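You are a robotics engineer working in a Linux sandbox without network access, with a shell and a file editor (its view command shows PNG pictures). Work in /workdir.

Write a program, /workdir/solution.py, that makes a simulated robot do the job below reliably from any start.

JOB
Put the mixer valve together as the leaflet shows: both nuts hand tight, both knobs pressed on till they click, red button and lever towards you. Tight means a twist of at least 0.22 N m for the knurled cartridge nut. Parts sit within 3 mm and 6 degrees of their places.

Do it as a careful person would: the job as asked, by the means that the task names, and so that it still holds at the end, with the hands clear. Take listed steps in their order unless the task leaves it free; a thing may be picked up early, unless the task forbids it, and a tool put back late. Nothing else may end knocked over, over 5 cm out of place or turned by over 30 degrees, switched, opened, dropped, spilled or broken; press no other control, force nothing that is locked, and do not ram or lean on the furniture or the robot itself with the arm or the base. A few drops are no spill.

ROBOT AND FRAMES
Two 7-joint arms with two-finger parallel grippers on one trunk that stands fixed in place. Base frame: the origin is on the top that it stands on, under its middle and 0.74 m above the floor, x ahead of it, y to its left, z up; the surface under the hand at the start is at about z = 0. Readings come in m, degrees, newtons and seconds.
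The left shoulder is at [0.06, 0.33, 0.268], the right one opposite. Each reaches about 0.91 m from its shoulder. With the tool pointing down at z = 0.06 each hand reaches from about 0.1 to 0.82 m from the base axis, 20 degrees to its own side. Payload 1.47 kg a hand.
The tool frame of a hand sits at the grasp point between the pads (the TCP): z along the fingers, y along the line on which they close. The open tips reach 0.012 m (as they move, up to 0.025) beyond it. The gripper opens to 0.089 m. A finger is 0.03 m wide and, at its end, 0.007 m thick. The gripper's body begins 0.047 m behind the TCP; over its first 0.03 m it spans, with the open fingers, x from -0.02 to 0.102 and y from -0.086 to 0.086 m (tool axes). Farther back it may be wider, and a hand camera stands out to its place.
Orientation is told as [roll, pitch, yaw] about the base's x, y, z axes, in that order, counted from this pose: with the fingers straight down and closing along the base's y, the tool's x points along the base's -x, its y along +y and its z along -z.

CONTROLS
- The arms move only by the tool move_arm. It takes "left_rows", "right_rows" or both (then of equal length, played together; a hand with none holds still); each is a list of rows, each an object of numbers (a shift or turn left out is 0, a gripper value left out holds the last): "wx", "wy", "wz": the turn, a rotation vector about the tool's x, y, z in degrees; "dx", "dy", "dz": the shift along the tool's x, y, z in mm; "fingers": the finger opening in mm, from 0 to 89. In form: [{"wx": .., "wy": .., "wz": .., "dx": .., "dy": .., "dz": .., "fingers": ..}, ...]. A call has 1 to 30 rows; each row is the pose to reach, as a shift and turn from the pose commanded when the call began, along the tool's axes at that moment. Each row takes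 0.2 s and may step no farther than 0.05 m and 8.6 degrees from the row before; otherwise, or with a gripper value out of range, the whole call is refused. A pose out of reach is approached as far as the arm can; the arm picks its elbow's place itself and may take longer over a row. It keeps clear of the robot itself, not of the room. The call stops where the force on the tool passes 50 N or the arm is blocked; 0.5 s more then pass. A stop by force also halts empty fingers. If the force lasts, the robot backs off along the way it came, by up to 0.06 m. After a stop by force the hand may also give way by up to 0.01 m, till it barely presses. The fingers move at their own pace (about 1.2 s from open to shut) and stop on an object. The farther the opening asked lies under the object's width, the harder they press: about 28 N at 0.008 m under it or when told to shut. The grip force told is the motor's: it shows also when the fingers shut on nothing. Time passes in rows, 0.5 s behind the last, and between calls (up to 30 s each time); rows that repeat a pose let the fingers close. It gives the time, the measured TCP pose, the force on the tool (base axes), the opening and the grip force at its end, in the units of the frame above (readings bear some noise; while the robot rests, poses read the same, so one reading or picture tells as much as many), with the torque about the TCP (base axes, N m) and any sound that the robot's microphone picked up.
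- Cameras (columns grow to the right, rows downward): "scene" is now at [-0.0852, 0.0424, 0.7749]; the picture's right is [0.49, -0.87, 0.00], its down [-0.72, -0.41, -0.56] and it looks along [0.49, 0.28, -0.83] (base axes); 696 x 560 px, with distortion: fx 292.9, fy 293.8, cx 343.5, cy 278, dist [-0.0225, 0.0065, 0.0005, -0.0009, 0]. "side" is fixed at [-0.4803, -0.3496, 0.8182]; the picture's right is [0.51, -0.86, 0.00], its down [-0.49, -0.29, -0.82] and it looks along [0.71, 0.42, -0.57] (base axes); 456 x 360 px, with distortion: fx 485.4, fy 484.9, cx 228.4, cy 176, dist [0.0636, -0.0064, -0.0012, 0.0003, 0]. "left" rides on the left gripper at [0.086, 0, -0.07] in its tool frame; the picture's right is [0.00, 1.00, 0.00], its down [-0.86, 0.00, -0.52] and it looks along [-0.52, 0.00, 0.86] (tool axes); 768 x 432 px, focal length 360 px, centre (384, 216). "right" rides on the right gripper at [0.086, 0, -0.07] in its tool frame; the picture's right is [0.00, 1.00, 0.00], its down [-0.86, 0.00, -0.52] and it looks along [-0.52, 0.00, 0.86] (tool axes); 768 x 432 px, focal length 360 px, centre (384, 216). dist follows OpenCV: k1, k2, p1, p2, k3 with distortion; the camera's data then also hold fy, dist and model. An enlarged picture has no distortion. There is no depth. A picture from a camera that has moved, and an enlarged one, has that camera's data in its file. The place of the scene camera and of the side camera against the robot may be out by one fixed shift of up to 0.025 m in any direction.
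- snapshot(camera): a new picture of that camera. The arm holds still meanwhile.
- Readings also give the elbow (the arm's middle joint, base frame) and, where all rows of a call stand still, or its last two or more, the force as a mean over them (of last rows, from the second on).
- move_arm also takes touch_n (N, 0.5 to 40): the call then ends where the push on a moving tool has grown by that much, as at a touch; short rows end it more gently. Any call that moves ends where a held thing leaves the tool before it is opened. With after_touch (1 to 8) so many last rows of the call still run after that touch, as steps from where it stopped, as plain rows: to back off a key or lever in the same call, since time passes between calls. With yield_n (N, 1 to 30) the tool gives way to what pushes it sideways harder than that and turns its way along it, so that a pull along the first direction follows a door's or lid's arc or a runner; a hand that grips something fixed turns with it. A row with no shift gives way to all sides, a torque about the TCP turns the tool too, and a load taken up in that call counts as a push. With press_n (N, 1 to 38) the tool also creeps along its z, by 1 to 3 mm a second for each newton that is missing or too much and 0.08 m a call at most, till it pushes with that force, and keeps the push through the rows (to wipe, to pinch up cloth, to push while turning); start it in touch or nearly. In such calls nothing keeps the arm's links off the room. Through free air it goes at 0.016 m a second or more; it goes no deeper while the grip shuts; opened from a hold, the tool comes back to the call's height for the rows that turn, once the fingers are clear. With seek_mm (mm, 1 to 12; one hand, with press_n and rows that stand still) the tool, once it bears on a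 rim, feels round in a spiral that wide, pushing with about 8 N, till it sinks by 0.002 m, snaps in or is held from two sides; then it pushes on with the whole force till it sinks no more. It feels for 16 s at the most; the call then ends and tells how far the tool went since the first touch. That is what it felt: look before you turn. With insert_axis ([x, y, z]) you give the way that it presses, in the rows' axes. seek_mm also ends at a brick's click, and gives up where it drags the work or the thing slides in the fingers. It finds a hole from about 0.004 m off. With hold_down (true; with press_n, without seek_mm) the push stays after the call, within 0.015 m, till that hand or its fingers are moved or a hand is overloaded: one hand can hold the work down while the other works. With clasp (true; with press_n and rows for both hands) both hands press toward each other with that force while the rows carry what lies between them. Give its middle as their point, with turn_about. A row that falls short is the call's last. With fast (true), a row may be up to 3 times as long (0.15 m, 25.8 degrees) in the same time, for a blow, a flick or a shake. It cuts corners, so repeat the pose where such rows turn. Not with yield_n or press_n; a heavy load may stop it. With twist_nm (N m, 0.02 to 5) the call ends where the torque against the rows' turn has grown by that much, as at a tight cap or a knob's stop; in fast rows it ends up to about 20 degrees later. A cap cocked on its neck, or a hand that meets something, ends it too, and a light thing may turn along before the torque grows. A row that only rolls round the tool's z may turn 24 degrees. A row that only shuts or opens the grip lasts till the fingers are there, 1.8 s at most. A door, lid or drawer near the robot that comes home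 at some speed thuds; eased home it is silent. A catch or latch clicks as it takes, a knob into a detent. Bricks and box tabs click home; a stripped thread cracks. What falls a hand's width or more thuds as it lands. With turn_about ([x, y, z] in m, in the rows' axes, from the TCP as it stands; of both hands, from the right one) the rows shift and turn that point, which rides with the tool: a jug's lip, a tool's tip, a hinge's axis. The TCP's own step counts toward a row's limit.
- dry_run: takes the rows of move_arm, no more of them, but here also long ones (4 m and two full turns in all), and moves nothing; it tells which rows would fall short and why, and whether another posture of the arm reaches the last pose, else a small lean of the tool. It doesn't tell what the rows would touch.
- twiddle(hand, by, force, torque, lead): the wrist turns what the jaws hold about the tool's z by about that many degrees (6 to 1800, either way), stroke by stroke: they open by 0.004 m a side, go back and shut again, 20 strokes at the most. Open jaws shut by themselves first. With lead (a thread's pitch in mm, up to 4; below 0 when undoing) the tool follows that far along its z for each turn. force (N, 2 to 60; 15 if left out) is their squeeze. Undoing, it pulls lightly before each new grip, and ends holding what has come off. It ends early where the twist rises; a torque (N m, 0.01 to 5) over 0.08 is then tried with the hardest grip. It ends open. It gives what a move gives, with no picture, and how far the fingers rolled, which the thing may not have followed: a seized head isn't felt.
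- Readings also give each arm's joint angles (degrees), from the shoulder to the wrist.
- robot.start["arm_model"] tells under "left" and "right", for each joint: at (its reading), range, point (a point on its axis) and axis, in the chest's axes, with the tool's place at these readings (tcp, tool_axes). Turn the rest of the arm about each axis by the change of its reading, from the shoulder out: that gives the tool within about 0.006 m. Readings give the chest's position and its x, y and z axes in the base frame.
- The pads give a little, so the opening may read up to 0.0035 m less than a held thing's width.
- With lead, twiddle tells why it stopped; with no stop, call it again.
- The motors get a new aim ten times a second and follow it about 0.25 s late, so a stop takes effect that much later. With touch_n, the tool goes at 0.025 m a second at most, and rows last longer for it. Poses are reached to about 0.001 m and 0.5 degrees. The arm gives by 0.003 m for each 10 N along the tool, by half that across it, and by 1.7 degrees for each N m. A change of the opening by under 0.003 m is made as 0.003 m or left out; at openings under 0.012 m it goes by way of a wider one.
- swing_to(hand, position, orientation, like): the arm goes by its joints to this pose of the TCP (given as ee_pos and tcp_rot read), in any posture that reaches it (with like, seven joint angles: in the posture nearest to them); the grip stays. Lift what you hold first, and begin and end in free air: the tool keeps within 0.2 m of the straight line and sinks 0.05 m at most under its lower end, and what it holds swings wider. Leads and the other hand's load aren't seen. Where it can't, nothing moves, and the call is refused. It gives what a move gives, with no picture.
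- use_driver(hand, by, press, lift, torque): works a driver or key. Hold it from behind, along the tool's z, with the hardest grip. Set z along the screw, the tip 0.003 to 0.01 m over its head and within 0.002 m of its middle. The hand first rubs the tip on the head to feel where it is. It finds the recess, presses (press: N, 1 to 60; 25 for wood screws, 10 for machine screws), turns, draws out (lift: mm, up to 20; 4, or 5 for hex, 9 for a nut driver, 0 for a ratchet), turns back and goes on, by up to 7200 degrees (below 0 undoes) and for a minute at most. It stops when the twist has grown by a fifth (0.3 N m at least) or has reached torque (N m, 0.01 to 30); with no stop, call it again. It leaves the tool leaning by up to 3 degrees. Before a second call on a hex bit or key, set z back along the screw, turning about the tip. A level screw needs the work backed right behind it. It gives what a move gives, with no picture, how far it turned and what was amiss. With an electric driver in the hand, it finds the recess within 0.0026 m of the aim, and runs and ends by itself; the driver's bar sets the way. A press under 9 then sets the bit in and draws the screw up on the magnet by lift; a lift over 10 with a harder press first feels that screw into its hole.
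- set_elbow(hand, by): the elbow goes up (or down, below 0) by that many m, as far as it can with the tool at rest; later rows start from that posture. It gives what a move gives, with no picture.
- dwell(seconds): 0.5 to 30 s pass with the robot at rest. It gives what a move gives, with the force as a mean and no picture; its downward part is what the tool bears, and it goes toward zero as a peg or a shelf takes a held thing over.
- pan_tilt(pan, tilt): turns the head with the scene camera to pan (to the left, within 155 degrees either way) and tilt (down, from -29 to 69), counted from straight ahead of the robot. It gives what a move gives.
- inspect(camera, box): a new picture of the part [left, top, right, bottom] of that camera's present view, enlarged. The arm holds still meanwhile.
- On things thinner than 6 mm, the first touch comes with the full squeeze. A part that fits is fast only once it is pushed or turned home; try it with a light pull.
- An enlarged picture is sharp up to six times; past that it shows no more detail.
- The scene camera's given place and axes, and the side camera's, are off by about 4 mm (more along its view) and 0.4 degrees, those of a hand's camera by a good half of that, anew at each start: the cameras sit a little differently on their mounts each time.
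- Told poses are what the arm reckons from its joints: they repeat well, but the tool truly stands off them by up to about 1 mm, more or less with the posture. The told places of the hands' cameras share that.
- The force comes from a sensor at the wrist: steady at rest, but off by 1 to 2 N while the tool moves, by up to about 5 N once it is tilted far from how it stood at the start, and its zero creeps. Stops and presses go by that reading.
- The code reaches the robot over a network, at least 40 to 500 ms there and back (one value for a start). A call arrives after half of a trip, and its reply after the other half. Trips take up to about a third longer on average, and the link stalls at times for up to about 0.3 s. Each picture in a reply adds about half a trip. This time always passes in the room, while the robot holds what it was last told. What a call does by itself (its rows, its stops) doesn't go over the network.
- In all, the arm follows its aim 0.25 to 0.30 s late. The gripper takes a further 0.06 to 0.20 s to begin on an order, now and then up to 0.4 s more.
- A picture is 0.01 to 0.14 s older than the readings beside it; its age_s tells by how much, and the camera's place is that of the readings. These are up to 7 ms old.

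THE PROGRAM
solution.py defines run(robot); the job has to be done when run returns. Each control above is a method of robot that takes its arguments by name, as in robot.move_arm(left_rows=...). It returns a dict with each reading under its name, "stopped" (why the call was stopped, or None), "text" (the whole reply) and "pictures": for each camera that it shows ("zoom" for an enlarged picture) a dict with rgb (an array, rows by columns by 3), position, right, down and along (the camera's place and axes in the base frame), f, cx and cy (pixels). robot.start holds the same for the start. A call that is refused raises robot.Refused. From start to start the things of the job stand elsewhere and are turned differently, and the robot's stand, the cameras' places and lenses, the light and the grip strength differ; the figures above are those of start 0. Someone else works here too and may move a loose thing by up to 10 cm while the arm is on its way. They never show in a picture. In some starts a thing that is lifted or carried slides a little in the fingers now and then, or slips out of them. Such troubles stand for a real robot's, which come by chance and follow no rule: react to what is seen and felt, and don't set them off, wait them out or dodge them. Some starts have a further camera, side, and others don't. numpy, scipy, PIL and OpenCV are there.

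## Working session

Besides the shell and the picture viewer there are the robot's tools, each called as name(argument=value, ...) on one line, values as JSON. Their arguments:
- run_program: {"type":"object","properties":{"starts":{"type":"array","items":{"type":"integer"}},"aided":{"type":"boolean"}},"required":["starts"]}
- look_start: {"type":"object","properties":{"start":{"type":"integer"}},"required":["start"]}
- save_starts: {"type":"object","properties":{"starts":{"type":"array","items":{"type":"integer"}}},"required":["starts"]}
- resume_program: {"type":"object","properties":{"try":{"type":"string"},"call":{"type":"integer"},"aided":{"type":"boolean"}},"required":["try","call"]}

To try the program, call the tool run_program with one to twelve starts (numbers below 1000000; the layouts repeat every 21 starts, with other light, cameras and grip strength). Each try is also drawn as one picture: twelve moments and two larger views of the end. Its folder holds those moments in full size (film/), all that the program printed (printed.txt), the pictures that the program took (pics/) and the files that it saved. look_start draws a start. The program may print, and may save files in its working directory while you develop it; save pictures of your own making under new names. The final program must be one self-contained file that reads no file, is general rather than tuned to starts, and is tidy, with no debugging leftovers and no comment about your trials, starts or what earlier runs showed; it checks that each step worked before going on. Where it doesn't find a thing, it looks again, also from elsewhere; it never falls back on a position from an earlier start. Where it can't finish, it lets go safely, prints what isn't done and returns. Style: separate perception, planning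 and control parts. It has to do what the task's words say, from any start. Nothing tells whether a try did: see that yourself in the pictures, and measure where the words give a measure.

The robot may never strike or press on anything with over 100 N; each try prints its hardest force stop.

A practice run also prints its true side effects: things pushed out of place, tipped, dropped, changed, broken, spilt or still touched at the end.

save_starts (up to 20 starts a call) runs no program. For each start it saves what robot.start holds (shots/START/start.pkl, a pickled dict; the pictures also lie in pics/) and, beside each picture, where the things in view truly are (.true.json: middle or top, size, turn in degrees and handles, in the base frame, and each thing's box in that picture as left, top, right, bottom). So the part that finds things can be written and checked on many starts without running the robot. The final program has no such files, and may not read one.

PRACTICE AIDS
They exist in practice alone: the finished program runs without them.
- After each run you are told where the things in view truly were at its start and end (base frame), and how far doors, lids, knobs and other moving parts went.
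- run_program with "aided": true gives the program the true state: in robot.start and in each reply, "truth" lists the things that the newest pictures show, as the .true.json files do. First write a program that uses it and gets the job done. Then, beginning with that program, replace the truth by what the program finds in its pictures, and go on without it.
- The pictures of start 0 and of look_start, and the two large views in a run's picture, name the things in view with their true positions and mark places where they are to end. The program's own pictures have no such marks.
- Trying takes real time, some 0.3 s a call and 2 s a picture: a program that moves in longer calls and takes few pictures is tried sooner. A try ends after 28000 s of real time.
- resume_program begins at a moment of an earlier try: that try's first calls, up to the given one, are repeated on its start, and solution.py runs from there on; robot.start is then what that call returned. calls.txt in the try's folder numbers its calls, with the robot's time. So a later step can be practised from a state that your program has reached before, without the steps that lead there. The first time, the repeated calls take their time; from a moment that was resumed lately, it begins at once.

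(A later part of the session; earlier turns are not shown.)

```bash
cd /workdir; cat src/i_job.py
```

```text
# =============================================================================
# The job: keeping track of the bench
# =============================================================================


class Lookout:
    """Uses the cameras to learn where things are, and moves the arms for that."""

    def __init__(self, robot):
        self.robot = robot
        self.arms = [Arm(robot, "left"), Arm(robot, "right")]
        self.world = World(self.arms, *self.find_station())
        self.wanted = [step.kind for step in STEPS]
        self.spots = self.chances = None

    # -- moving about ---------------------------------------------------------

    def travel(self, approach):
        """Brings an arm to the top of an approach; the other one steps aside."""
        routes = plan_travel(self.world, approach) if approach else None
        if routes is None:
            raise Setback("there is no free way")
        self.world.other(approach.arm).follow(routes[0])
        approach.arm.follow(routes[1])

    def park(self, arm, merit):
        for rest in rests(self.world, arm, merit)[:4]:
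            route = plan_route(self.world, arm, rest, 25)
            if route is not None:
                return arm.follow(route)

    # -- the fixed cameras ----------------------------------------------------

    def mosaic(self, camera):
        """A fixed camera's whole view, from nine enlarged parts."""
        extent = as_view(self.robot.start["pictures"][camera]).extent
        corners = [np.array([column, row]) * extent * 0.325 for row in range(3) for column in range(3)]
        boxes = [np.r_[corner, corner + 0.35 * extent].astype(int).tolist() for corner in corners]
        tiles = [as_view(self.robot.inspect(camera=camera, box=box)["pictures"]["zoom"]) for box in boxes]
        view = stitch(tiles, tiles[4].focal)
        view.wood = wood_tones(view, level_grid(shift(230), 150, 250, 5))
        return view

    def wide_views(self):
        yield self.mosaic("scene")
        if "side" in self.robot.start["pictures"]:
            yield self.mosaic("side")
        pan, tilt = self.robot.start["head pan, tilt"]
        for aside in (-35, 35, 0):
            self.robot.pan_tilt(pan=pan + aside, tilt=tilt)
            for arm in self.arms:
                arm.glide(turn(z=-4 * arm.kin.side) @ shift(z=30) @ arm.pose, touch_n=8)
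            yield self.mosaic("scene")

    def find_station(self):
        """The poses of the valve, the leaflet and the wall."""
        for view in self.wide_views():
            score, valve = find_valve(view)
            if score > SURE:
                score, leaflet = find_leaflet(view, valve)
                if score > LIKELY:
                    return valve, leaflet, find_wall(view, valve, leaflet)
        raise GiveUp("I can't see the valve and its leaflet")

    def overview(self):
        """Looks over the whole bench with the scene camera, past the arms."""
        eye = place(camera_pose(self.robot.start["pictures"]["scene"]))
        shares = self.chances / self.chances.sum()
        for arm in self.arms:
            self.park(arm, lambda stack: np.array([-900 * shares @ behind_balls(eye, self.spots, b) for b in stack]))
        view = align_to_valve(self.mosaic("scene"), self.world.valve)
        score, leaflet = find_leaflet(view, self.world.valve)
        if score > SURE:
            self.world.leaflet = leaflet
        self.observe(view, self.world.valve @ shift(y=-50), 510, 345)

    # -- the hands' cameras ---------------------------------------------------

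    def calibrate(self, arm):
        """Measures the empty valve from three sides, which also tells how the hand's camera sits."""
        world, views = self.world, []
        for along, wrist in sorted([(-BORE_X, -110), (0, 0), (BORE_X, 110)], reverse=arm.angles[6] > 0):
            self.travel(plan_valve_view(world, arm, along, wrist))
            if not views:
                view = arm.look()
                arm.lens.wood = view.wood = wood_tones(view, level_grid(world.valve, 300, 200, 5))
                score, valve = find_valve_closely(view, world.valve)
                if score < 0.35:
                    raise Setback("the valve isn't where it seemed to be")
            views.append(arm.look(apply(valve, [0, 0, 60]), 25 + 65 * abs(arm.pose[:3, 0] @ valve[:3, 0])))
        error, valve = fit_mount(views, valve)
        if np.median([score_of(view.posed(view.pose @ error), VALVE_TOP, valve) for view in views]) < LIKELY:
            raise Setback("the pictures of the valve don't agree")
        arm.mount, arm.valve = arm.mount @ error, valve
        correction = valve @ inv(world.valve)
        world.valve, world.leaflet, world.wall = valve, correction @ world.leaflet, correction @ world.wall

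    def prepare(self):
        for arm in self.arms:
            persist(lambda: self.calibrate(arm), 3)
        spots = level_grid(self.world.valve @ shift(y=-50), 500, 325, 25, 10).reshape(-1, 3)
        self.spots = spots[room_round(np.c_[spots, np.zeros(len(spots))], self.world.fixtures()) > 5]
        self.chances = np.exp(-(norm(self.spots - place(self.world.valve), axis=1) / 450) ** 4)
        persist(self.overview, 3)

    def observe(self, view, centre, half_x, half_y):
        """Brings the list of loose parts up to date within a window of the bench."""
        def visible(points):
            return view.covers(view.project(points)) & self.world.visible(view.eye, points)

        def covered(points):
            return (abs(apply(inv(centre), points)[:, :2]) < [half_x - 15, half_y - 15]).all(1) & visible(points)

        world = self.world
        found = find_parts(view, [kind for kind in KINDS if kind in self.wanted], level_grid(centre, half_x, half_y, 3), visible)
        kept = [part for part in world.loose if not any(overlap(part, new) for new in found)
                and not covered(part_balls(part)[:, :3]).all()]
        ranked = sorted(found + kept, key=lambda part: -part.score)
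        world.loose = [part for kind in KINDS for part in [p for p in ranked if p.kind is kind][:self.wanted.count(kind)]]
        self.chances[covered(self.spots)] *= 0.15

    def examine(self, arm, part):
        """Looks closely at a part under the hand; gives it anew, or None if it isn't there."""
        self.observe(arm.look(), shift(*part.middle[:2]), 165, 165)
        self.world.loose = [p for p in self.world.loose if p is not part]
        for rough in [p for p in self.world.loose if p.kind is part.kind and apart(p.pose, part.pose) < 25] or [part]:
            self.world.loose = [p for p in self.world.loose if p is not rough]
            near = [p.shape for p in self.world.loose + self.world.mounted if apart(p.pose, rough.pose) < 120]
            fit = refind(arm.look(rough.middle, rough.kind.body.size + 8), rough, near + [(VALVE, self.world.valve)])
            if fit.score > SURE:
                self.world.loose.append(fit)
                return fit
        self.suspect(part.middle, 110)
        return None

    def suspect(self, point, spread):
        """Notes that a part has gone astray near a point."""
        self.chances = np.maximum(self.chances, 0.03) + np.exp(-(norm((self.spots - point)[:, :2], axis=1) / spread) ** 2)

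    def search(self):
        """Takes one more look at where a missing part is likeliest to be."""
        approach = plan_search_view(self.world, self.spots, self.chances)
        self.travel(approach)
        self.observe(approach.arm.look(), self.world.valve @ shift(y=-50), 510, 345)


def persist(action, tries):
    """Repeats an action until it goes without a setback."""
    for _ in range(tries):
        try:
            return action()
        except Setback as setback:
            reason = setback
    raise GiveUp(reason)


# =============================================================================
# The job: the leaflet's steps
# =============================================================================


@dataclass
class Step:
    name: str
    kind: Kind
    along: float  # where on the valve
    foot: float  # height of the part's foot when it is home
    rest: float  # ... when it is merely put on
    entry: float  # ... when it may first touch
    push: float = 5.0  # the force that puts it on, in N

    def seat(self, valve, foot=None):
        return valve @ shift(self.along, 0, self.foot if foot is None else foot)


STEPS = (Step("white cartridge into the hot bore", WHITE, -BORE_X, 48, 48, 73, 14),
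         Step("blue cartridge into the cold bore", FLOW, BORE_X, 48, 48, 73, 14),
         Step("nut on the hot side", NUTS, -BORE_X, 66, 70.3, 84),
         Step("nut on the cold side", NUTS, BORE_X, 66, 70.3, 84),
         Step("stop ring on the white cartridge", RING, -BORE_X, 82, 82, 91),
         Step("sleeve on the hot side", SLEEVES, -BORE_X, 48, 48, 83),
         Step("sleeve on the cold side", SLEEVES, BORE_X, 48, 48, 83),
         Step("face plate", PLATE, 0, 68, 68, 93),
         Step("temperature knob", KNOB, -BORE_X, 94, 108.5, 111),
         Step("lever knob", LEVER, BORE_X, 94, 108.5, 111))
NUT_PITCH = 1.5
NUT_TORQUE = 0.35  # N m; well above the 0.22 that counts as tight
TOUCH = 4.0  # N


class Fitter:
    """Takes the parts and fits them to the valve."""

    def __init__(self, lookout):
        self.lookout, self.world = lookout, lookout.world

    # -- taking and putting down ----------------------------------------------

    def grasp(self, approach, part):
        """Goes down an approach, closes on the part and lifts it."""
        arm, kind = approach.arm, part.kind
        if arm.glide(approach.low @ shift(z=-45), touch_n=TOUCH) and arm.glide(approach.low, 4, touch_n=TOUCH):
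            arm.grip(0)
            if abs(arm.opening - kind.width) < 2.5:
                hold = inv(arm.pose) @ part.pose
                arm.load = Part(kind, shift(y=-hold[1, 3]) @ hold)
                self.world.loose.remove(part)
            else:
                arm.grip(kind.opening)
        arm.glide(approach.high, 15)
        if not arm.load:
            raise Setback(f"the fingers missed the {kind.name}")

    def take(self, part, seat):
        """Looks at a part from above and takes it; gives the approach, or None if it wasn't there."""
        approach = plan_grasp(self.world, part, seat)
        for _ in range(4):
            if approach is None:
                return self.make_room(part)
            arm = approach.arm
            arm.grip(part.kind.opening)
            self.lookout.travel(approach)
            part = self.lookout.examine(arm, part)
            if part is None:
                return None
            approach = plan_grasp(self.world, part, seat)
            if approach and approach.arm is arm and abs(approach.angles - arm.angles).max() < 20:
                self.grasp(approach, part)
                return approach
        raise Setback(f"the {part.kind.name} can't be reached")

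    def make_room(self, part):
        """Moves away the neighbour that keeps the fingers from a part."""
        for other in sorted(self.world.loose, key=lambda p: apart(p.pose, part.pose))[1:3]:
            if plan_grasp(self.world, part, None, [other]) and plan_grasp(self.world, other, None):
                return self.move_aside(other, [part.middle])
        raise Setback(f"the {part.kind.name} can't be reached")

    def move_aside(self, part, shunned):
        approach = self.take(part, None)
        if approach:
            self.set_down(approach.arm, shunned)

    def set_down(self, arm, shunned=()):
        """Stands the held part on a free spot."""
        kind = arm.load.kind
        self.measure_load(arm)
        approach = plan_set_down(self.world, arm, kind, arm.load.pose, shunned)
        self.lookout.travel(approach)
        arm.glide(shift(z=15) @ approach.low, touch_n=TOUCH)
        if not arm.stopped:
            arm.glide(shift(z=-12) @ approach.low, 2, touch_n=TOUCH)
        part = arm.held()
        if abs(part.pose[2, 3]) > 10:
            arm.glide(approach.high)
            return self.set_down(arm, [*shunned, part.middle])
        arm.let_go(kind.opening)
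        self.world.loose.append(Part(kind, shift(*part.pose[:2, 3]) @ turn(z=yaw_of(part.pose)), 1.0))
        arm.glide(approach.high, 15)

    def fetch(self, step):
        """Gives an arm that holds the step's part in a grip that suits its seat."""
        misses = 0
        for _ in range(12):
            parts = [part for part in self.world.loose if part.kind is step.kind]
            if parts:
                approach = self.take(max(parts, key=lambda part: part.score), step.seat(self.world.valve))
                if approach and approach.direct:
                    return approach.arm
                if approach:
                    self.set_down(approach.arm)
                continue
            misses += 1
            covers = [part for part in self.world.loose if part.kind is PLATE]
            if misses == 7:
                self.lookout.overview()
                continue
            if misses == 4 and covers and step.kind.body.high[2] < 20:
                self.move_aside(covers[0], [covers[0].middle])
                self.lookout.suspect(covers[0].middle, 80)
            self.lookout.search()
        raise GiveUp(f"I can't find the {step.kind.name}")

    def measure_load(self, arm):
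        part = arm.held()
        view = arm.look(part.middle, part.kind.body.size + 10)
        fit = find_in_hand(view, arm.held(), arm.pose, arm.opening)
        if fit.score > LIKELY:
            arm.load = Part(part.kind, inv(arm.pose) @ fit.pose)

    # -- fitting --------------------------------------------------------------

    def aim(self, arm, step, foot):
        """The tool pose that puts the held part upright over its seat, with its foot at a height."""
        seat = step.seat(arm.valve, foot)
        if step.kind.turns == 1:
            seat = seat @ turn(z=yaw_of(inv(seat) @ arm.held().pose))
        return seat @ inv(arm.load.pose)

    def insert(self, arm, step):
        """Lowers the held part until it rests where it belongs."""
        self.lookout.travel(plan_placing(self.world, arm, step.kind, arm.load.pose, step.seat(arm.valve)))
        for attempt in range(4):
            self.measure_load(arm)
            arm.glide(self.aim(arm, step, HOVER - 12), 8)
            if arm.glide(self.aim(arm, step, step.entry + 3), 5, touch_n=TOUCH):
                arm.glide(self.aim(arm, step, step.rest - 4 - 0.3 * step.push), 2, touch_n=step.push)
            if attempt and arm.held().pose[2, 3] > step.rest + 2:
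                arm.play([{"dz": 0.0}] * 3, press_n=8, seek_mm=2 + attempt)
                arm.glide(shift(z=step.rest - 8 - arm.held().pose[2, 3]) @ arm.pose, 2, touch_n=step.push)
            if arm.held().pose[2, 3] < step.rest + 2:
                return
            arm.glide(shift(z=HOVER - arm.held().pose[2, 3]) @ arm.pose, 10)
        self.set_down(arm)
        raise Setback("it doesn't go on")

    def screw(self, arm, step):
        """Turns the nut down until it is tight."""
        arm.let_go(NUTS.opening)
        arm.glide(step.seat(arm.valve, step.rest) @ grip_pose(NUTS, yaw_of(inv(arm.valve) @ arm.pose @ inv(DOWN))), 2)
        return any(arm.twiddle(720, NUT_PITCH, NUT_TORQUE) for _ in range(3))

    def press(self, arm, step):
        """Pushes the held knob onto its stem until it clicks."""
        arm.glide(shift(z=-32) @ arm.pose, 3, touch_n=34)
        return arm.clicked()

    def inspect_seat(self, arm, step):
        """Lifts the open hand off a part and measures where the part sits."""
        seat, kind = step.seat(arm.valve), step.kind
        arm.glide(shift(z=HOVER - step.foot) @ arm.pose, 15)
        view = arm.look(apply(seat, kind.body.middle), kind.body.size + 14)
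        return find_on_seat(view, kind, seat, [(VALVE, arm.valve)] + [part.shape for part in self.world.mounted])

    def fit(self, step):
        arm = self.fetch(step)
        self.insert(arm, step)
        firm = self.screw(arm, step) if step.kind is NUTS else self.press(arm, step) if step.rest > 100 else True
        arm.let_go(step.kind.width + 9)
        part = self.inspect_seat(arm, step)
        off = inv(step.seat(arm.valve)) @ part.pose
        if not (firm and part.score > LIKELY and norm(place(off)) < 2.2 and norm(as_six(off)[3:]) < 4.5):
            raise GiveUp(f"the {step.kind.name} isn't home")
        self.world.mounted.append(Part(step.kind, step.seat(self.world.valve)))
        self.lookout.wanted.remove(step.kind)

    def carry_out(self, step):
        def attempt():
            try:
                self.fit(step)
            except Slipped as slip:
                for arm in self.world.arms:
                    arm.grip(80)
                self.lookout.suspect(slip.args[0], 120)
                raise

        persist(attempt, 6)

    def withdraw(self):
        """Takes the hands clear of the valve."""
        valve = np.array([[*apply(self.world.valve, [0, 0, 60]), 140]])
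        for arm in self.world.arms:
            self.lookout.park(arm, lambda balls: np.minimum(ball_gaps(balls, valve), 120))


def run(robot):
    left = list(STEPS)
    try:
        lookout = Lookout(robot)
        lookout.prepare()
        fitter = Fitter(lookout)
        while left:
            fitter.carry_out(left[0])
            left.pop(0)
        fitter.withdraw()
        print("The mixer valve is assembled.")
    except GiveUp as reason:
        print(f"Stopped: {reason}. Not done: {', '.join(step.name for step in left)}.")
```

```bash
cd /workdir; cat tools/build.py tools/wrap.py tools/dev.py tools/lg.py tools/prof.py; ls runs; nproc; free -g
```

```text
import sys;sys.path.insert(0,'/workdir/tools')
import dev
extra=open(sys.argv[1]).read() if len(sys.argv)>1 else 'EXTRA=None\n'
open('/workdir/solution.py','w').write('SOURCE='+repr(dev.src)+'\n'+extra+open('/workdir/tools/wrap.py').read())
"""Dev wrapper: runs main.py with logging."""
import sys,time,pickle,traceback,os,types
import numpy as np
def run(robot):
    M=types.ModuleType('mainmod');sys.modules['mainmod']=M
    exec(compile(SOURCE,'main.py','exec'),M.__dict__)
    np.set_printoptions(precision=2,suppress=True,linewidth=250)
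    log=open('log.txt','w');rec=[];state={'t':0,'n':0}
    def L(*a): print('%6.1f #%d'%(state['t'],state['n']),*a,file=log,flush=True)
    M.L=L
    def f(x): return np.round(np.asarray(x,float),1).tolist()
    class R:
        Refused=robot.Refused;start=robot.start
        def __getattr__(s,name):
            def call(**kw):
                state['n']+=1
                try: r=getattr(robot,name)(**kw)
                except robot.Refused as e: L('REFUSED',name,e);raise
                state['t']=r.get('time',state['t'])
                if 'truth' in r and r['truth']: state['truth']=r['truth']
                h=kw.get('hand') or ('left' if 'left_rows' in kw else 'right' if 'right_rows' in kw else None)
                if h and h+'_ee_pos' in r:
                    ex=[l for l in r['text'].split('\n') if l and 'joints allow' not in l and not l.startswith(('left_','right_','chest','head pan','time','stopped'))]
                    o={k:v for k,v in kw.items() if k not in('hand','left_rows','right_rows','position','orientation','like')}
                    rows=kw.get(h+'_rows')
                    L('  ',name[:5],h[0],(len(rows),{k:round(v,1) for k,v in rows[-1].items() if abs(v)>.05 or k=='fingers'}) if rows else '',o or '','->',f(np.array(r[h+'_ee_pos'])*1000),r[h+'_tcp_rot'],'q',np.round(r[h+'_joint angles']).astype(int).tolist(),
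                      ('dq %.0f'%abs(np.array(r[h+'_joint angles'])-kw['like']).max()) if 'like' in kw else '','F',r[h+'_contact_force'],'Mz',r[h+'_moment'][2],'w',round(r[h+'_width']*1000,1),(r['stopped'] or '')[:110],ex or '')
                if name in('inspect','snapshot'): state['told']=M.camera_pose(list(r['pictures'].values())[0])
                return r
            return call
    orig=M.Arm.look
    def look(s,*a):
        v=orig(s,*a);v.n=state['n'];v.tool=s.pose;v.hand=s.hand;v.told=state['told'];return v
    M.Arm.look=look
    def six(p): return f(M.as_six(p))
    def P(p): return '%s %.2f %s y%.1f t%.1f'%(p.kind.name,p.score,f(M.place(p.pose)),M.yaw_of(p.pose),M.tilt_of(p.pose))
    def hook(owner,name,after=None,before=None):
        o=getattr(owner,name,None)
        if o is None: return
        def w(*a,**k):
            if before: before(*a,**k)
            t=time.process_time()
            try: r=o(*a,**k)
            except Exception as e:
                if not getattr(e,'seen',0):
                    e.seen=1;L('EXC in',name,repr(e));print('%.0f'%state['t'],name,repr(e)[:110])
                raise
            dt=time.process_time()-t
            if after: after(r,dt,*a,**k)
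            return r
        setattr(owner,name,w)
    def keep(tag,view,**kw): rec.append(dict(tag=tag,n=getattr(view,'n',state['n']),camera=view.pose,tcp=getattr(view,'tool',None),hand=getattr(view,'hand',None),told=getattr(view,'told',None),wood=view.wood,**kw))
    hook(M,'find_valve',lambda r,dt,*a:L('valve',round(r[0],2),six(r[1]) if r[1] is not None else None,'wood',a[0].wood))
    hook(M,'find_leaflet',lambda r,dt,*a:L('leaflet',round(r[0],2),six(r[1])))
    hook(M,'find_wall',lambda r,dt,*a:L('wall',six(M.inv(a[1])@r)))
    hook(M,'find_valve_closely',lambda r,dt,*a:L('valve closely',round(r[0],2),six(r[1]),'wood',a[0].wood))
    def fm(r,dt,views,valve):
        L('mount error',M.as_six(r[0]),'valve',M.as_six(r[1]),[round(M.score_of(v.posed(v.pose@r[0]),M.VALVE_TOP,r[1]),2) for v in views])
        for v in views: keep('cal',v,error=r[0],valve=r[1])
    hook(M,'fit_mount',fm)
    NOM=M.frame([0,1,0],[-.856,0,-.517],[-.517,0,.856],[86,0,-70])
    hook(M.Lookout,'calibrate',lambda r,dt,s,arm:L('mount vs nominal',arm.hand,M.as_six(M.inv(NOM)@arm.mount)))
    hook(M,'align_to_valve',lambda r,dt,*a:L('scene shift',f(r.eye-a[0].eye)))
    def ob(r,dt,s,view,*a,**k):
        L('observe %.1fs'%dt,' | '.join(P(p) for p in s.world.loose));keep('observe',view,parts=[(p.kind.name,p.pose,p.score) for p in s.world.loose],valve=s.world.valve,leaflet=s.world.leaflet,wall=s.world.wall,angles=[x.angles for x in s.arms],openings=[x.opening for x in s.arms],wanted=[k.name for k in s.wanted],mounted=[(p.kind.name,p.pose) for p in s.world.mounted],window=a)
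    hook(M.Lookout,'observe',ob)
    def rf(r,dt,view,part,*a): L('refind',P(r),'was',P(part));keep('refind',view,kind=r.kind.name,pose=r.pose,start=part.pose,score=r.score)
    hook(M,'refind',rf)
    def ih(r,dt,view,part,tool,opening):
        a,b=M.inv(tool)@part.pose,M.inv(tool)@r.pose
        L('in hand %.1fs'%dt,r.kind.name,round(r.score,2),'change',M.place(b)-M.place(a),M.as_six(b@M.inv(a))[3:],'hold',M.place(b));keep('hand',view,kind=r.kind.name,pose=r.pose,start=part.pose,tool=tool,opening=opening,score=r.score)
    hook(M,'find_in_hand',ih)
    def os_(r,dt,view,kind,seat,screens):
        L('on seat',kind.name,round(r.score,2),M.as_six(M.inv(seat)@r.pose));keep('seat',view,kind=kind.name,pose=r.pose,start=seat,score=r.score)
    hook(M,'find_on_seat',os_)
    def ap(tag): return lambda r,dt,*a,**k:L(tag,'%.1fs'%dt,(r.arm.hand,round(float(r.cost),2),'direct' if r.direct else 'INDIRECT',f(M.place(r.low)),'lean %.0f'%(180-M.tilt_of(r.low)),np.round(r.low_angles).astype(int).tolist()) if r else None)
    hook(M,'plan_grasp',ap('plan_grasp'));hook(M,'plan_set_down',ap('plan_set_down'));hook(M,'plan_search_view',ap('plan_search'))
    hook(M,'plan_travel',lambda r,dt,*a:(dt>1 or r is None) and L('plan_travel %.1fs'%dt,r and [len(x) for x in r]))
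    hook(M.Fitter,'carry_out',before=lambda s,step:L('=== STEP',step.name))
    hook(M.Fitter,'insert',lambda r,dt,s,arm,step:L('inserted: foot %.1f over rest'%(arm.held().pose[2,3]-step.rest),'off',M.place(M.inv(step.seat(arm.valve))@arm.held().pose)[:2]))
    for o,n in ((M.Fitter,'fit'),(M.Fitter,'set_down'),(M.Lookout,'travel'),(M.Fitter,'withdraw')): hook(o,n)
    t0=time.time()
    try:
        EXTRA(M,L) if EXTRA else None
        M.run(R())
    except Exception:
        L(traceback.format_exc());print(traceback.format_exc()[-500:])
    finally:
        pickle.dump(rec,open('rec.pkl','wb'));print('t',state['t'],'real %.0f cpu %.0f'%(time.time()-t0,time.process_time()))
import sys,json,glob,pickle,time,os
sys.path.insert(0,'/workdir')
src=''.join(open(f).read()+'\n' for f in sorted(glob.glob('/workdir/src/[a-z]_*.py'))).rstrip()+'\n'
if not os.path.exists('/workdir/main.py') or open('/workdir/main.py').read()!=src: open('/workdir/main.py','w').write(src)
import main as M
from main import *
np.set_printoptions(precision=2,suppress=True,linewidth=220)
WOOD=np.array([.27,.42,4.95])
def load(f,wood=WOOD):
    j=json.load(open(f.replace('.png','.json')));rgb=cv2.imread(f)[:,:,::-1].copy()
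    v=View(rgb,frame(j['right'],j['down'],j['along'],np.array(j['position'])*1000),j['f'],(j['cx'],j['cy']),wood);v.name=f;return v
def overlay(v,items,k=1,screens=()):
    im=cv2.resize(v.rgb[:,:,::-1],None,fx=k,fy=k,interpolation=cv2.INTER_CUBIC if k>1 else cv2.INTER_AREA)
    for it in items:
        b,p=it[:2];t=edge_points(v,b,p,screens)
        for u in v.project(apply(p,t[:,:3])):
            if abs(u).max()<1e4: cv2.circle(im,tuple(((u*k-.5)*16).astype(int).tolist()),12,it[3] if len(it)>3 else (0,255,0),-1,cv2.LINE_AA,4)
        if len(it)>2 and it[2]: cv2.putText(im,it[2],tuple(np.clip(v.project(place(p))*k+[8,-8],[0,14],1e4).astype(int).tolist()),0,.5,(255,255,0),1,cv2.LINE_AA)
    return im
def sheet(ims,cols,out='/tmp/m1.png'):
    h=max(i.shape[0] for i in ims);w=max(i.shape[1] for i in ims)
    ims=[cv2.copyMakeBorder(i,0,h-i.shape[0],0,w-i.shape[1],cv2.BORDER_CONSTANT) for i in ims]
    while len(ims)%cols: ims.append(ims[0]*0)
    cv2.imwrite(out,np.vstack([np.hstack(ims[i:i+cols]) for i in range(0,len(ims),cols)]))
def truth(n):
    T={}
    for f in glob.glob(f'/workdir/shots/{n%21}/pics/*.true.json'):
        for t in json.load(open(f))['things']: T[(t['name'],tuple(t['centre']))]=t
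    return list(T.values())
def recs(run):
    run='/workdir/runs/'+run
    rec=pickle.load(open(run+'/rec.pkl','rb'))
    J=[(f,json.load(open(f))) for f in sorted(glob.glob(run+'/pics/*.json')) if '.true' not in f]
    for r in rec:
        r['view']=None
        if r.get('told') is None: continue
        c=[f for f,j in J if norm(np.array(j['position'])*1000-place(r['told']))<1e-6 and (('zoom' in f)==(r['tag']!='observe')) and ('f' not in r or abs(j['f']-r['f'])<1e-6)]
        if c: r['file']=c[0].replace('.json','.png');r['view']=load(r['file'],r['wood']).posed(r['camera'])
    return rec
KN={k.name:k for k in KINDS}
class Fake:
    Refused=Exception
    def __init__(s,n): s.start=pickle.load(open(f'/workdir/shots/{n%21 if n%21<20 else 0}/start.pkl','rb'))
def world_from(run,r):
    rb=Fake(int(run.split('start')[1]));arms=[Arm(rb,'left'),Arm(rb,'right')]
    for a,q,o in zip(arms,r['angles'],r['openings']): a.angles=q;a.opening=o;a.pose=a.kin.poses(q)[0];a.valve=r['valve']
    w=World(arms,r['valve'],r['leaflet'],r['wall'])
    w.loose=[Part(KN[n],p,s) for n,p,s in r['parts']];w.mounted=[Part(KN[n],p) for n,p in r['mounted']]
    return w
def P(p): return '%s %.2f %s y%.0f t%.0f'%(p.kind.name,p.score,place(p.pose).round(1),yaw_of(p.pose),tilt_of(p.pose))
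import sys,re
# lg.py RUN [from to] [-m]   compact log; -m shows moves
a=[x for x in sys.argv[1:] if x[0]!='-'];mv='-m' in sys.argv;ob='-o' in sys.argv
import glob
f=glob.glob('/workdir/runs/'+a[0]+'/log.txt')[0];lo,hi=(float(a[1]),float(a[2])) if len(a)>1 else (0,1e9)
for l in open(f):
    try: t=float(l[:6])
    except: print(l.rstrip());continue
    if not lo<=t<=hi: continue
    l=re.sub(r'\["(left|right) joints allow[^"]*"\]','',l.rstrip());l=re.sub(r' +',' ',l).replace(', ',',').replace('np.float64','')
    l=re.sub(r'stopped in row (\d+) \((left|right) hand\): the force on the tool changed[^\[]*',r'TOUCH@\1 ',l).replace("'","").replace('touch_n','t')
    ismove=re.search(r'#\d+ (move_|swing|twidd|dwell)',l)
    if ismove and not mv and 'twidd' not in l and 'stopped' not in l and 'heard' not in l: continue
    if ' observe ' in l and not ob: continue
    print(l[:330 if ' observe ' not in l else 700])
import sys;sys.path.insert(0,'/workdir/tools')
from dev import *
K={k.name:k for k in KINDS}
def bundle(items,body,rounds=(1.2,.8,.5,.4,.35)):
    """items: view,pose,screens,zsigma"""
    L=[p for p in body.pieces if isinstance(p,Lathe) and np.allclose(p.pose,np.eye(4))]
    C=[(p,i) for p in L for i in range(len(p.corners)) if p.corners[i][0]>0]
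    X=np.zeros((len(C),2));Y=np.zeros((len(items),3));n=X.size+Y.size
    for w in rounds:
        A=[];b=[];W=[];ID=[]
        for m,(v,pose,scr,zs) in enumerate(items):
            ps=shift(*Y[m])@pose;eye=apply(inv(ps),v.eye);seen=inv(v.pose)@ps
            for c,(p,i) in enumerate(C):
                r,z=p.corners[i];nr,nz=p.normals[i]+p.normals[i-1]
                pts,out,fw=ring_points(r,int(6.3*r/.7))
                T=[rows_of(pts+z*UP,(nr*out+nz*UP)/np.hypot(nr,nz),fw)]
                r1,z1=p.ends[i]
                if r1==r and z1-z>3:
                    for s in(-1,1):
                        a=np.arctan2(eye[1],eye[0])+s*np.arccos(r/np.hypot(*eye[:2]));o=np.array([np.cos(a),np.sin(a),0])
                        T.append(rows_of(spread(r*o+z*UP,r*o+z1*UP,.7),o,UP))
                t=unscreened(v,body.in_sight(np.vstack(T),eye),ps,scr)
                if len(t)<3: continue
                o=t[:,:3]*[1,1,0]/r;t[:,:3]+=X[c,0]*o+X[c,1]*UP
                px,nm=edge_normals(v,seen,t);dens=v.density(place(ps)+z*UP)
                gap,st=nearest_edges(v,px,nm,max(1.5,w*dens))
                d=lambda dv:((v.pixels(apply(seen,t[:,:3]+.01*dv))-px)*nm).sum(1)/.01/dens
                a=np.zeros((len(t),n));a[:,2*c]=d(o);a[:,2*c+1]=d(UP)
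                for k in range(3): a[:,X.size+3*m+k]=d(ps[k,:3])
                A.append(a);b.append(gap/dens);W.append(ramp(st,.01,.04)*v.covers(px,4));ID.append(np.c_[np.full(len(t),c),st])
        A,b,W,ID=map(np.concatenate,(A,b,W,ID))
        sg=np.r_[np.tile([.5,1.0],len(C)),np.ravel([[3,3,it[3]] for it in items])]
        x=np.r_[X.ravel(),Y.ravel()];s=np.zeros(n)
        for _ in range(6):
            R=.2*W/((w/3)**2+(b-A@s)**2);s=np.linalg.solve(A.T*R@A+np.diag(sg**-2.),A.T@(R*b)-x/sg**2)
        x=x+s;X=x[:X.size].reshape(-1,2);Y=x[X.size:].reshape(-1,3)
    for c,(p,i) in enumerate(C):
        k=ID[:,0]==c
        if k.any(): print(p.corners[i],'->',p.corners[i]+X[c],'n',k.sum(),'found %.2f strength %.3f rms %.2f'%(W[k].mean(),np.median(ID[k,1]),np.sqrt((W[k]*(b-A@s)[k]**2).sum()/(W[k].sum()+1e-9))))
    print(Y.T)
if __name__=='__main__':
    names=sys.argv[1].split(',');items=[]
    for run in sys.argv[2:]:
        rec=recs(run);last=None
        for r in rec:
            if r['tag']=='cal': valve=r['valve']
            if r['view'] and r.get('kind') and any(n in r['kind'] for n in names) and r['score']>.55:
                body=K[r['kind']].body
                if r['tag']=='refind': items.append((r['view'],shift(z=-r['pose'][2,3])@r['pose'],[],.1));z0=r['pose'][2,3];first=True
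                if r['tag']=='hand' and first: items.append((r['view'],shift(z=-z0)@r['start'],[(fingers_body(r['opening']),r['tcp'])],.3));first=False
                if r['tag']=='seat': items.append((r['view'],r['start'],[(VALVE,valve)],.3))
    bundle(items,body)
002_start0
003_start0
004_start0
005_start0
006_start0
007_start0
008_start0
009_start0
010_start0
011_start0
012_start0
013_start1
013_start11
013_start17
013_start6
014_start0
014_start10
014_start2
014_start4
015_start1
015_start10
015_start11
015_start12
015_start2
015_start3
015_start4
015_start5
015_start6
015_start7
015_start8
015_start9
016_start3
017_start3
2
               total        used        free      shared  buff/cache   available
Mem:               3           0           3           0           0           3
Swap:              0           0           0
```

View /workdir/start0/pics/000_scene.png

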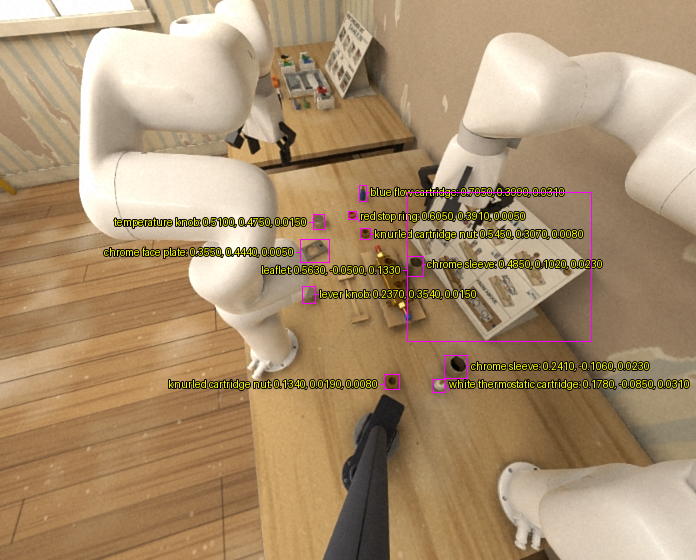

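```bash
cd /workdir; ls runs/015_start0 runs/015_start2 2>/dev/null | head -30; ls runs/015_start2/film; python3 tools/lg.py 015_start12 | head -90; cat /tmp/a5.py; cat /tmp/a3.py; cat /tmp/t6.py
```

```text
runs/015_start2:
calls.txt
film
film.png
log.txt
pics
printed.txt
rec.pkl
solution.py
00_0s.png
01_19s.png
02_38s.png
03_58s.png
04_76s.png
05_94s.png
06_111s.png
07_171s.png
08_246s.png
09_352s.png
10_414s.png
11_474s.png
 0.0 #9 valve 0.66 [403.5,132.5,0.0,-0.0,-0.0,-134.5] wood [0.2 0.34 4.91]
 0.0 #9 leaflet 0.7 [559.9,-8.5,0.0,-0.0,-0.0,-128.9]
 0.0 #9 wall [-0.3,413.5,0.0,0.0,0.0,-1.0]
 9.7 #12 valve closely 0.43 [397.3,141.5,0.0,-0.0,-0.0,-134.9] wood [0.21 0.34 5.02]
 17.3 #17 mount error [-2.25 0.75 0.89 0.13 0.46 -0.41] valve [ 396.1 141.5 0. -0. -0. -134.18] [0.63,0.67,0.62]
 17.3 #17 mount vs nominal left [-1.9 -0.34 0.93 0.15 0.41 -0.36]
 22.6 #20 valve closely 0.64 [395.6,137.9,0.0,-0.0,-0.0,-135.1] wood [0.2 0.33 5.1 ]
 30.2 #25 mount error [0.86 0.57 0.42 0.05 0.57 0.12] valve [ 396.55 140.96 0. -0. -0. -135.14] [0.74,0.69,0.61]
 30.2 #25 mount vs nominal right [1.66 1.84 0.83 0.09 0.44 0.18]
 36.0 #36 scene shift [2.7,11.1,-15.2]
 36.0 #36 leaflet 0.83 [551.1,6.7,0.0,-0.0,-0.0,-129.5]
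 36.0 #36 === STEP white cartridge into the hot bore
 36.0 #36 plan_grasp 0.1s (right,20.07,direct,[253.6,43.4,54.0],lean 0,[63,9,0,139,0,32,18])
 46.4 #40 refind white cartridge 0.80 [254.1,43.3,-0.5] y0.0 t0.0 was white cartridge 0.79 [254.0,44.0,0.0] y0.0 t0.0
 46.4 #40 plan_grasp 0.1s (right,16.29,direct,[254.1,43.3,53.5],lean 0,[63,9,0,139,0,32,18])
 59.8 #46 in hand 0.2s white cartridge 0.66 change [-0.97 -0.09 2.26] [-0.45 1.44 -0.02] hold [-1.85 -0.09 56.04]
 68.8 #49 inserted: foot -2.5 over rest off [ 1.58 -0.57]
 72.8 #52 on seat white cartridge 0.79 [ 0.45 0.52 -0.65 0.11 -0.03 -0. ]
 72.8 #52 === STEP blue cartridge into the cold bore
 72.8 #52 plan_grasp 0.1s (left,24.92,direct,[578.9,292.3,54.0],lean 0,[4,24,0,117,0,40,-101])
 83.8 #59 refind blue cartridge 0.67 [578.0,294.3,-1.0] y0.0 t0.0 was blue cartridge 0.64 [578.5,294.1,0.0] y0.0 t0.0
 83.8 #59 plan_grasp 0.1s (left,14.29,direct,[578.0,294.3,53.0],lean 0,[4,24,0,117,0,39,-101])
 98.6 #66 in hand 0.0s blue cartridge 0.79 change [ 0.15 0.41 -0.45] [ 0.13 0.21 -0. ] hold [-0.27 0.41 54.23]
 107.5 #69 inserted: foot -0.6 over rest off [-0.45 -0.49]
 110.8 #72 on seat blue cartridge 0.77 [-0.02 -0.84 0.33 -0.1 0.09 0. ]
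 110.8 #72 === STEP nut on the hot side
 110.8 #72 plan_grasp 0.1s (left,12.85,direct,[261.0,-58.4,29.8],lean 0,[63,15,0,136,0,29,-102])
 115.5 #77 refind cartridge nut 0.95 [260.2,-56.6,0.0] y0.0 t0.0 was cartridge nut 0.91 [261.6,-55.8,0.0] y0.0 t0.0
 115.5 #77 plan_grasp 0.1s (left,12.47,direct,[260.2,-56.6,29.9],lean 0,[63,15,0,136,0,29,-102])
 128.9 #83 in hand 0.0s cartridge nut 0.76 change [-0.71 0.6 0.32] [-0.31 -0.73 -0. ] hold [-0.94 0.6 30.17]
 135.6 #86 inserted: foot -0.1 over rest off [0.29 0.17]
 191.3 #89 twidd l {by: 720,force: 25,torque: 0.35,lead: 1.5} -> [426.1,171.2,97.5] [0.0,-0.2,121.1] q [16,-1,7,142,0,39,-36] F [0.0,-0.1,0.4] Mz 0.0 w 53.6 [fingers rolled: 720.0,strokes: 6]
 231.4 #90 twidd l {by: 720,force: 25,torque: 0.35,lead: 1.5} -> [426.0,171.6,95.3] [0.3,-0.2,144.0] q [14,-1,9,142,1,39,-13] F [-0.1,0.0,0.4] Mz 0.0 w 53.2 the twist at the wrist rose to the torque asked for [fingers rolled: 392.0,strokes: 5]
 234.5 #93 on seat cartridge nut 0.88 [ 0.14 1.01 -0.85 -0.81 0.08 0. ]
 234.5 #93 === STEP nut on the cold side
 234.5 #93 plan_grasp 0.2s (left,14.93,direct,[412.3,315.9,29.8],lean 0,[2,3,0,153,0,24,-13])
 240.7 #98 refind cartridge nut 0.93 [413.2,316.7,0.2] y0.0 t0.0 was cartridge nut 0.91 [412.7,316.5,0.0] y0.0 t0.0
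 240.7 #98 plan_grasp 0.2s (left,14.01,direct,[413.2,316.7,30.1],lean 0,[2,3,0,153,0,24,-13])
 256.8 #105 in hand 0.0s cartridge nut 0.76 change [0.26 0.53 0.24] [-0.09 -0.26 0. ] hold [ 0.03 0.53 30.32]
 263.6 #108 inserted: foot 0.4 over rest off [ 0.69 -0.31]
 320.2 #111 twidd l {by: 720,force: 25,torque: 0.35,lead: 1.5} -> [366.9,112.1,97.1] [0.8,-0.2,91.0] q [25,-4,10,146,2,39,-55] F [-0.1,0.2,0.3] Mz 0.01 w 53.6 [fingers rolled: 720.0,strokes: 6]
 359.2 #112 twidd l {by: 720,force: 25,torque: 0.35,lead: 1.5} -> [366.7,111.9,94.8] [0.4,-0.3,125.6] q [21,-4,14,146,2,38,-21] F [0.2,-0.1,0.3] Mz 0.0 w 53.6 the twist at the wrist rose to the torque asked for [fingers rolled: 359.0,strokes: 5]
 362.1 #115 on seat cartridge nut 0.89 [ 0.65 -0.77 -0.38 -0.95 -0.2 -0. ]
 362.1 #115 === STEP stop ring on the white cartridge
 362.1 #115 plan_grasp 0.2s (right,26.13,direct,[291.7,326.9,26.7],lean 0,[71,61,0,57,0,62,-64])
 371.3 #121 refind stop ring 0.95 [291.0,329.4,1.0] y0.0 t0.0 was stop ring 0.96 [291.5,329.3,0.0] y0.0 t0.0
 371.3 #121 plan_grasp 0.2s (right,17.36,direct,[291.0,329.4,27.7],lean 0,[71,61,0,56,0,63,-64])
 386.2 #127 in hand 0.0s stop ring 0.94 change [-0.29 -0.2 0.86] [-0.21 -0.37 -0. ] hold [-0.48 -0.2 28.23]
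 393.3 #130 inserted: foot 0.2 over rest off [-0.03 -0.63]
 396.3 #133 on seat stop ring 0.94 [-0.06 -0.46 0.43 0.38 0.04 0. ]
 396.3 #133 === STEP sleeve on the hot side
 396.3 #133 plan_grasp 0.1s (left,20.47,direct,[665.9,291.1,50.6],lean 0,[4,38,0,93,0,49,34])
 408.0 #140 refind sleeve 0.77 [667.9,290.1,0.3] y0.0 t0.0 was sleeve 0.76 [667.7,290.5,0.0] y0.0 t0.0
 408.0 #140 plan_grasp 0.1s (left,11.29,direct,[667.9,290.1,50.9],lean 0,[4,39,0,92,0,49,34])
 422.4 #146 in hand 0.3s sleeve 0.58 change [-0.14 0.46 0.55] [-0.05 -0.06 -0. ] hold [-0.37 0.46 51.87]
 432.0 #149 inserted: foot -0.2 over rest off [0.54 0.56]
 435.3 #152 on seat sleeve 0.95 [ 0.33 0.3 0.02 -0.24 -0.09 -0. ]
 435.3 #152 === STEP sleeve on the cold side
 435.3 #152 plan_grasp 0.3s (right,27.05,direct,[307.3,205.9,50.6],lean 0,[65,35,0,98,0,47,5])
 445.1 #158 refind sleeve 0.08 [312.5,204.4,-0.1] y0.0 t0.0 was sleeve 0.53 [307.3,205.9,0.0] y0.0 t0.0
 445.1 #158 plan_grasp 0.2s (right,22.36,direct,[280.7,204.1,50.6],lean 0,[68,33,0,102,0,45,8])
 450.3 #162 refind sleeve 0.58 [277.8,204.0,-0.9] y0.0 t0.0 was sleeve 0.58 [280.7,204.1,0.0] y0.0 t0.0
 450.3 #162 plan_grasp 0.2s (right,23.01,direct,[277.8,204.0,49.7],lean 0,[68,33,0,102,0,45,8])
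 464.2 #167 EXC in fit Setback(the fingers missed the sleeve)
 464.2 #167 plan_grasp 0.1s (right,14.6,direct,[153.9,34.7,50.6],lean 0,[76,3,0,148,0,29,16])
 467.4 #171 refind sleeve 0.90 [153.2,33.9,0.3] y0.0 t0.0 was sleeve 0.87 [153.1,33.9,0.0] y0.0 t0.0
 467.4 #171 plan_grasp 0.1s (right,12.94,direct,[153.2,33.9,50.9],lean 0,[76,2,0,148,0,29,16])
 481.2 #177 in hand 0.2s sleeve 0.53 change [ 0.45 -0.11 0.05] [-0.35 -0.21 0. ] hold [ 0.3 -0.11 50.69]
 490.6 #180 inserted: foot 0.2 over rest off [-0.93 0.03]
 493.9 #183 on seat sleeve 0.95 [-0.58 0.8 0.37 0.19 -0.33 -0. ]
 493.9 #183 === STEP face plate
 493.9 #183 plan_grasp 0.2s (right,21.77,direct,[227.8,238.2,29.9],lean 8,[73,44,0,86,2,59,-62])
 499.6 #188 refind face plate 0.94 [240.1,221.6,7.5] y-45.2 t8.9 was face plate 0.93 [240.1,221.3,7.5] y-45.2 t9.1
 499.6 #188 plan_grasp 0.2s (right,19.32,direct,[227.6,238.9,29.4],lean 9,[73,44,0,85,2,59,-63])
 513.8 #194 in hand 0.4s face plate 0.67 change [-0.06 -0.41 -0.67] [-0.02 0.26 0.16] hold [-19.9 -0.41 22.83]
 522.0 #197 inserted: foot 0.3 over rest off [-0.86 -0.13]
 525.1 #200 on seat face plate 0.83 [ 0.63 0.9 -0.52 0.53 -0.45 -0.09]
 525.1 #200 === STEP temperature knob
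 525.1 #200 plan_search 0.1s (left,-0.37,direct,[423.9,540.0,260.0],lean 0,[-30,-11,0,123,0,68,45])
 528.0 #202 plan_grasp 0.1s (left,8.01,direct,[572.1,392.6,34.7],lean 0,[-7,25,0,118,0,37,43])
 533.0 #206 refind temperature knob 0.81 [570.1,390.0,-0.3] y-42.0 t0.0 was temperature knob 0.82 [570.0,389.7,0.0] y-40.0 t0.0
 533.0 #206 plan_grasp 0.1s (left,5.57,direct,[570.1,390.0,34.5],lean 0,[-7,25,0,119,0,36,41])
 549.7 #213 in hand 0.1s temperature knob 0.79 change [-0.2 0.55 -0.16] [-0.26 -0.63 -0.42] hold [-0.56 0.55 35.01]
 554.4 #216 inserted: foot -4.5 over rest off [0.07 0.77]
 557.4 #217 move_ l (11,{dx: -0.3,dy: 0.1,dz: 32.0}) {t: 34} -> [428.5,168.9,116.6] [-0.2,0.8,135.4] q [21,-3,2,141,0,41,-21] F [-5.6,-2.5,17.8] Mz 0.02 w 41.6 [heard: snap]
 560.8 #220 on seat temperature knob 0.83 [ 0.18 0.66 0.16 -0.56 -0.21 0.38]
 560.8 #220 === STEP lever knob
 560.8 #220 plan_grasp 0.1s (right,17.93,direct,[206.0,135.5,34.7],lean 0,[73,21,0,125,0,34,-62])
 565.1 #224 refind lever knob 0.86 [198.1,137.9,-0.3] y45.0 t0.0 was lever knob 0.84 [198.5,137.8,0.0] y45.0 t0.0
 565.1 #224 plan_grasp 0.1s (right,10.97,direct,[198.1,137.9,34.4],lean 0,[74,21,0,125,0,34,-61])
import sys;sys.path.insert(0,'/workdir/tools')
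from dev import *
ims=[]
for run,k in (('015_start6',0),('015_start7',3),('015_start10',3)):
    rec=[r for r in recs(run) if r['tag']=='cal']
    for r in rec[k:k+3]:
        v=r['view'].posed(r['camera']@r['error'])
        print(v.rgb.shape,v.focal)
        ims.append(overlay(v,[(VALVE_TOP,r['valve'])],600/v.rgb.shape[1]))
sheet(ims,3)
import sys;sys.path.insert(0,'/workdir/tools')
from dev import *
K={k.name:k for k in KINDS}
ims=[]
for a in sys.argv[2:]:
    run,ns=a.split(':')
    for r in recs(run):
        if r['view'] and r['n'] in [int(a) for a in ns.split(',')] and r['tag'] in('refind','hand','seat'):
            b=K[r['kind']].body
            v=r['view'].near(apply(r['pose'],b.middle),b.size+2,(b.size+2)/int(sys.argv[1]))
            scr=[(fingers_body(r['opening']),r['tcp'])] if r['tag']=='hand' else []
            ims.append(overlay(v,[(b,r['pose'],r['tag'])],1,scr))
sheet(ims,3)
import sys;sys.path.insert(0,'/workdir/tools')
from dev import *
VS=pickle.load(open('/workdir/valves.pkl','rb'))
class FA:
    def __init__(s,st,h): s.hand=h;s.kin=Kinematics(st,h);s.angles=np.array(st[h+'_joint angles']);s.opening=89;s.load=None
    def tool_balls(s): return np.vstack([hand_balls(s.opening)]+([part_balls(s.load)] if s.load else []))
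    def balls(s): return s.kin.balls(s.angles,s.tool_balls())[0]
NAMES={'white':WHITE,'blue':FLOW,'nut':NUTS,'ring':RING,'sleeve':SLEEVES,'plate':PLATE,'temperature':KNOB,'lever':LEVER}
def mkworld(n):
    st=pickle.load(open(f'/workdir/shots/{n}/start.pkl','rb'))
    V={0:shift(395.3,140.9)@turn(z=-135),2:shift(395.3,140.9)@turn(z=-135)}.get(n,VS[n][0])
    V=shift(*place(V))@turn(z=45*round(yaw_of(V)/45))
    T=truth(n);L=[t for t in T if t['name']=='leaflet'][0]
    W=World([FA(st,'left'),FA(st,'right')],V,shift(L['centre'][0]*1000,L['centre'][1]*1000)@turn(z=L['yaw']),V@shift(y=400))
    for t in T:
        for k,kind in NAMES.items():
            if k in t['name']:
                P=turn(z=t['yaw']);c=np.array(t['centre'])*1000-apply(P,kind.body.middle)
                W.loose.append(Part(kind,shift(c[0],c[1],t['foot_top_z'][0]*1000 if t['tilt']==0 else 12)@P))
    return W
STEPS=[(WHITE,-42,48),(FLOW,42,48),(NUTS,-42,66),(NUTS,42,66),(RING,-42,82),(SLEEVES,-42,48),(SLEEVES,42,48),(PLATE,0,68),(KNOB,-42,94),(LEVER,42,94)]
def go(W,a,q):
    t=time.time()
    for m in (25,10):
        r=plan_route(W,a,q,m)
        if r is not None: break
    if r is None: a.angles=q;return 'NOROUTE(%.1f)'%(time.time()-t)
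    a.angles=q
    return '%d%s'%(len(r)-1,'!' if m<25 else '')+('(%.1f)'%(time.time()-t) if time.time()-t>.5 else '')
def park(W,b,g):
    for q in rests(W,b,leaves_room(g))[:4]:
        old=b.angles
        r='stay' if (q==old).all() else go(W,b,q)
        if 'NO' not in r: return 'park%.0f/'%ball_gaps(b.balls(),g.arm.kin.balls([g.angles,g.low_angles],g.arm.tool_balls()).reshape(-1,4))+r
        b.angles=old
    return 'NOPARK'
if __name__=='__main__':
  for n in map(int,sys.argv[1:]):
    W=mkworld(n);print('layout',n)
    for kind,x,z in STEPS:
        seat=W.valve@shift(x,0,z);c=[p for p in W.loose if p.kind is kind]
        if not c: continue
        p=c[0];t=time.time();g=plan_grasp(W,p,seat);dt=time.time()-t
        if not g: print('  ',kind.name,'NO GRASP',place(p.pose));W.loose.remove(p);continue
        a=g.arm;o=W.other(a);a.opening=kind.opening
        avoid=a.kin.balls(np.vstack([between(a.angles,g.angles)[::4],g.angles,g.low_angles]),a.tool_balls()).reshape(-1,4)
        s=park(W,o,g)+' '+go(W,a,g.angles)
        W.loose.remove(p);hold=inv(g.low)@p.pose;a.load=Part(kind,hold);a.opening=kind.width
        pl=plan_placing(W,a,kind,hold,seat) if g.direct else plan_set_down(W,a,kind,hold)
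        if pl:
            avoid=a.kin.balls(np.vstack([between(a.angles,pl.angles)[::4],pl.angles,pl.low_angles]),a.tool_balls()).reshape(-1,4)
            s+=' | '+park(W,o,pl)+' '+go(W,a,pl.angles)
        else: s+=' NOPLACE'
        a.load=None;W.mounted.append(Part(kind,seat))
        if g.cost>55 or 'NO' in s or '!' in s or '(' in s or len(sys.argv)<3: print('   %-16s %s r%.0f c%.0f %s lean%.0f q%s %s t%.1f'%(kind.name,a.hand[0],norm(place(g.low)[:2]-a.kin.base[:2]),g.cost,'' if g.direct else 'INDIRECT',180-tilt_of(g.low),g.low_angles.round().astype(int).tolist(),s,dt))Exception ignored on flushing sys.stdout:
BrokenPipeError: [Errno 32] Broken pipe
```

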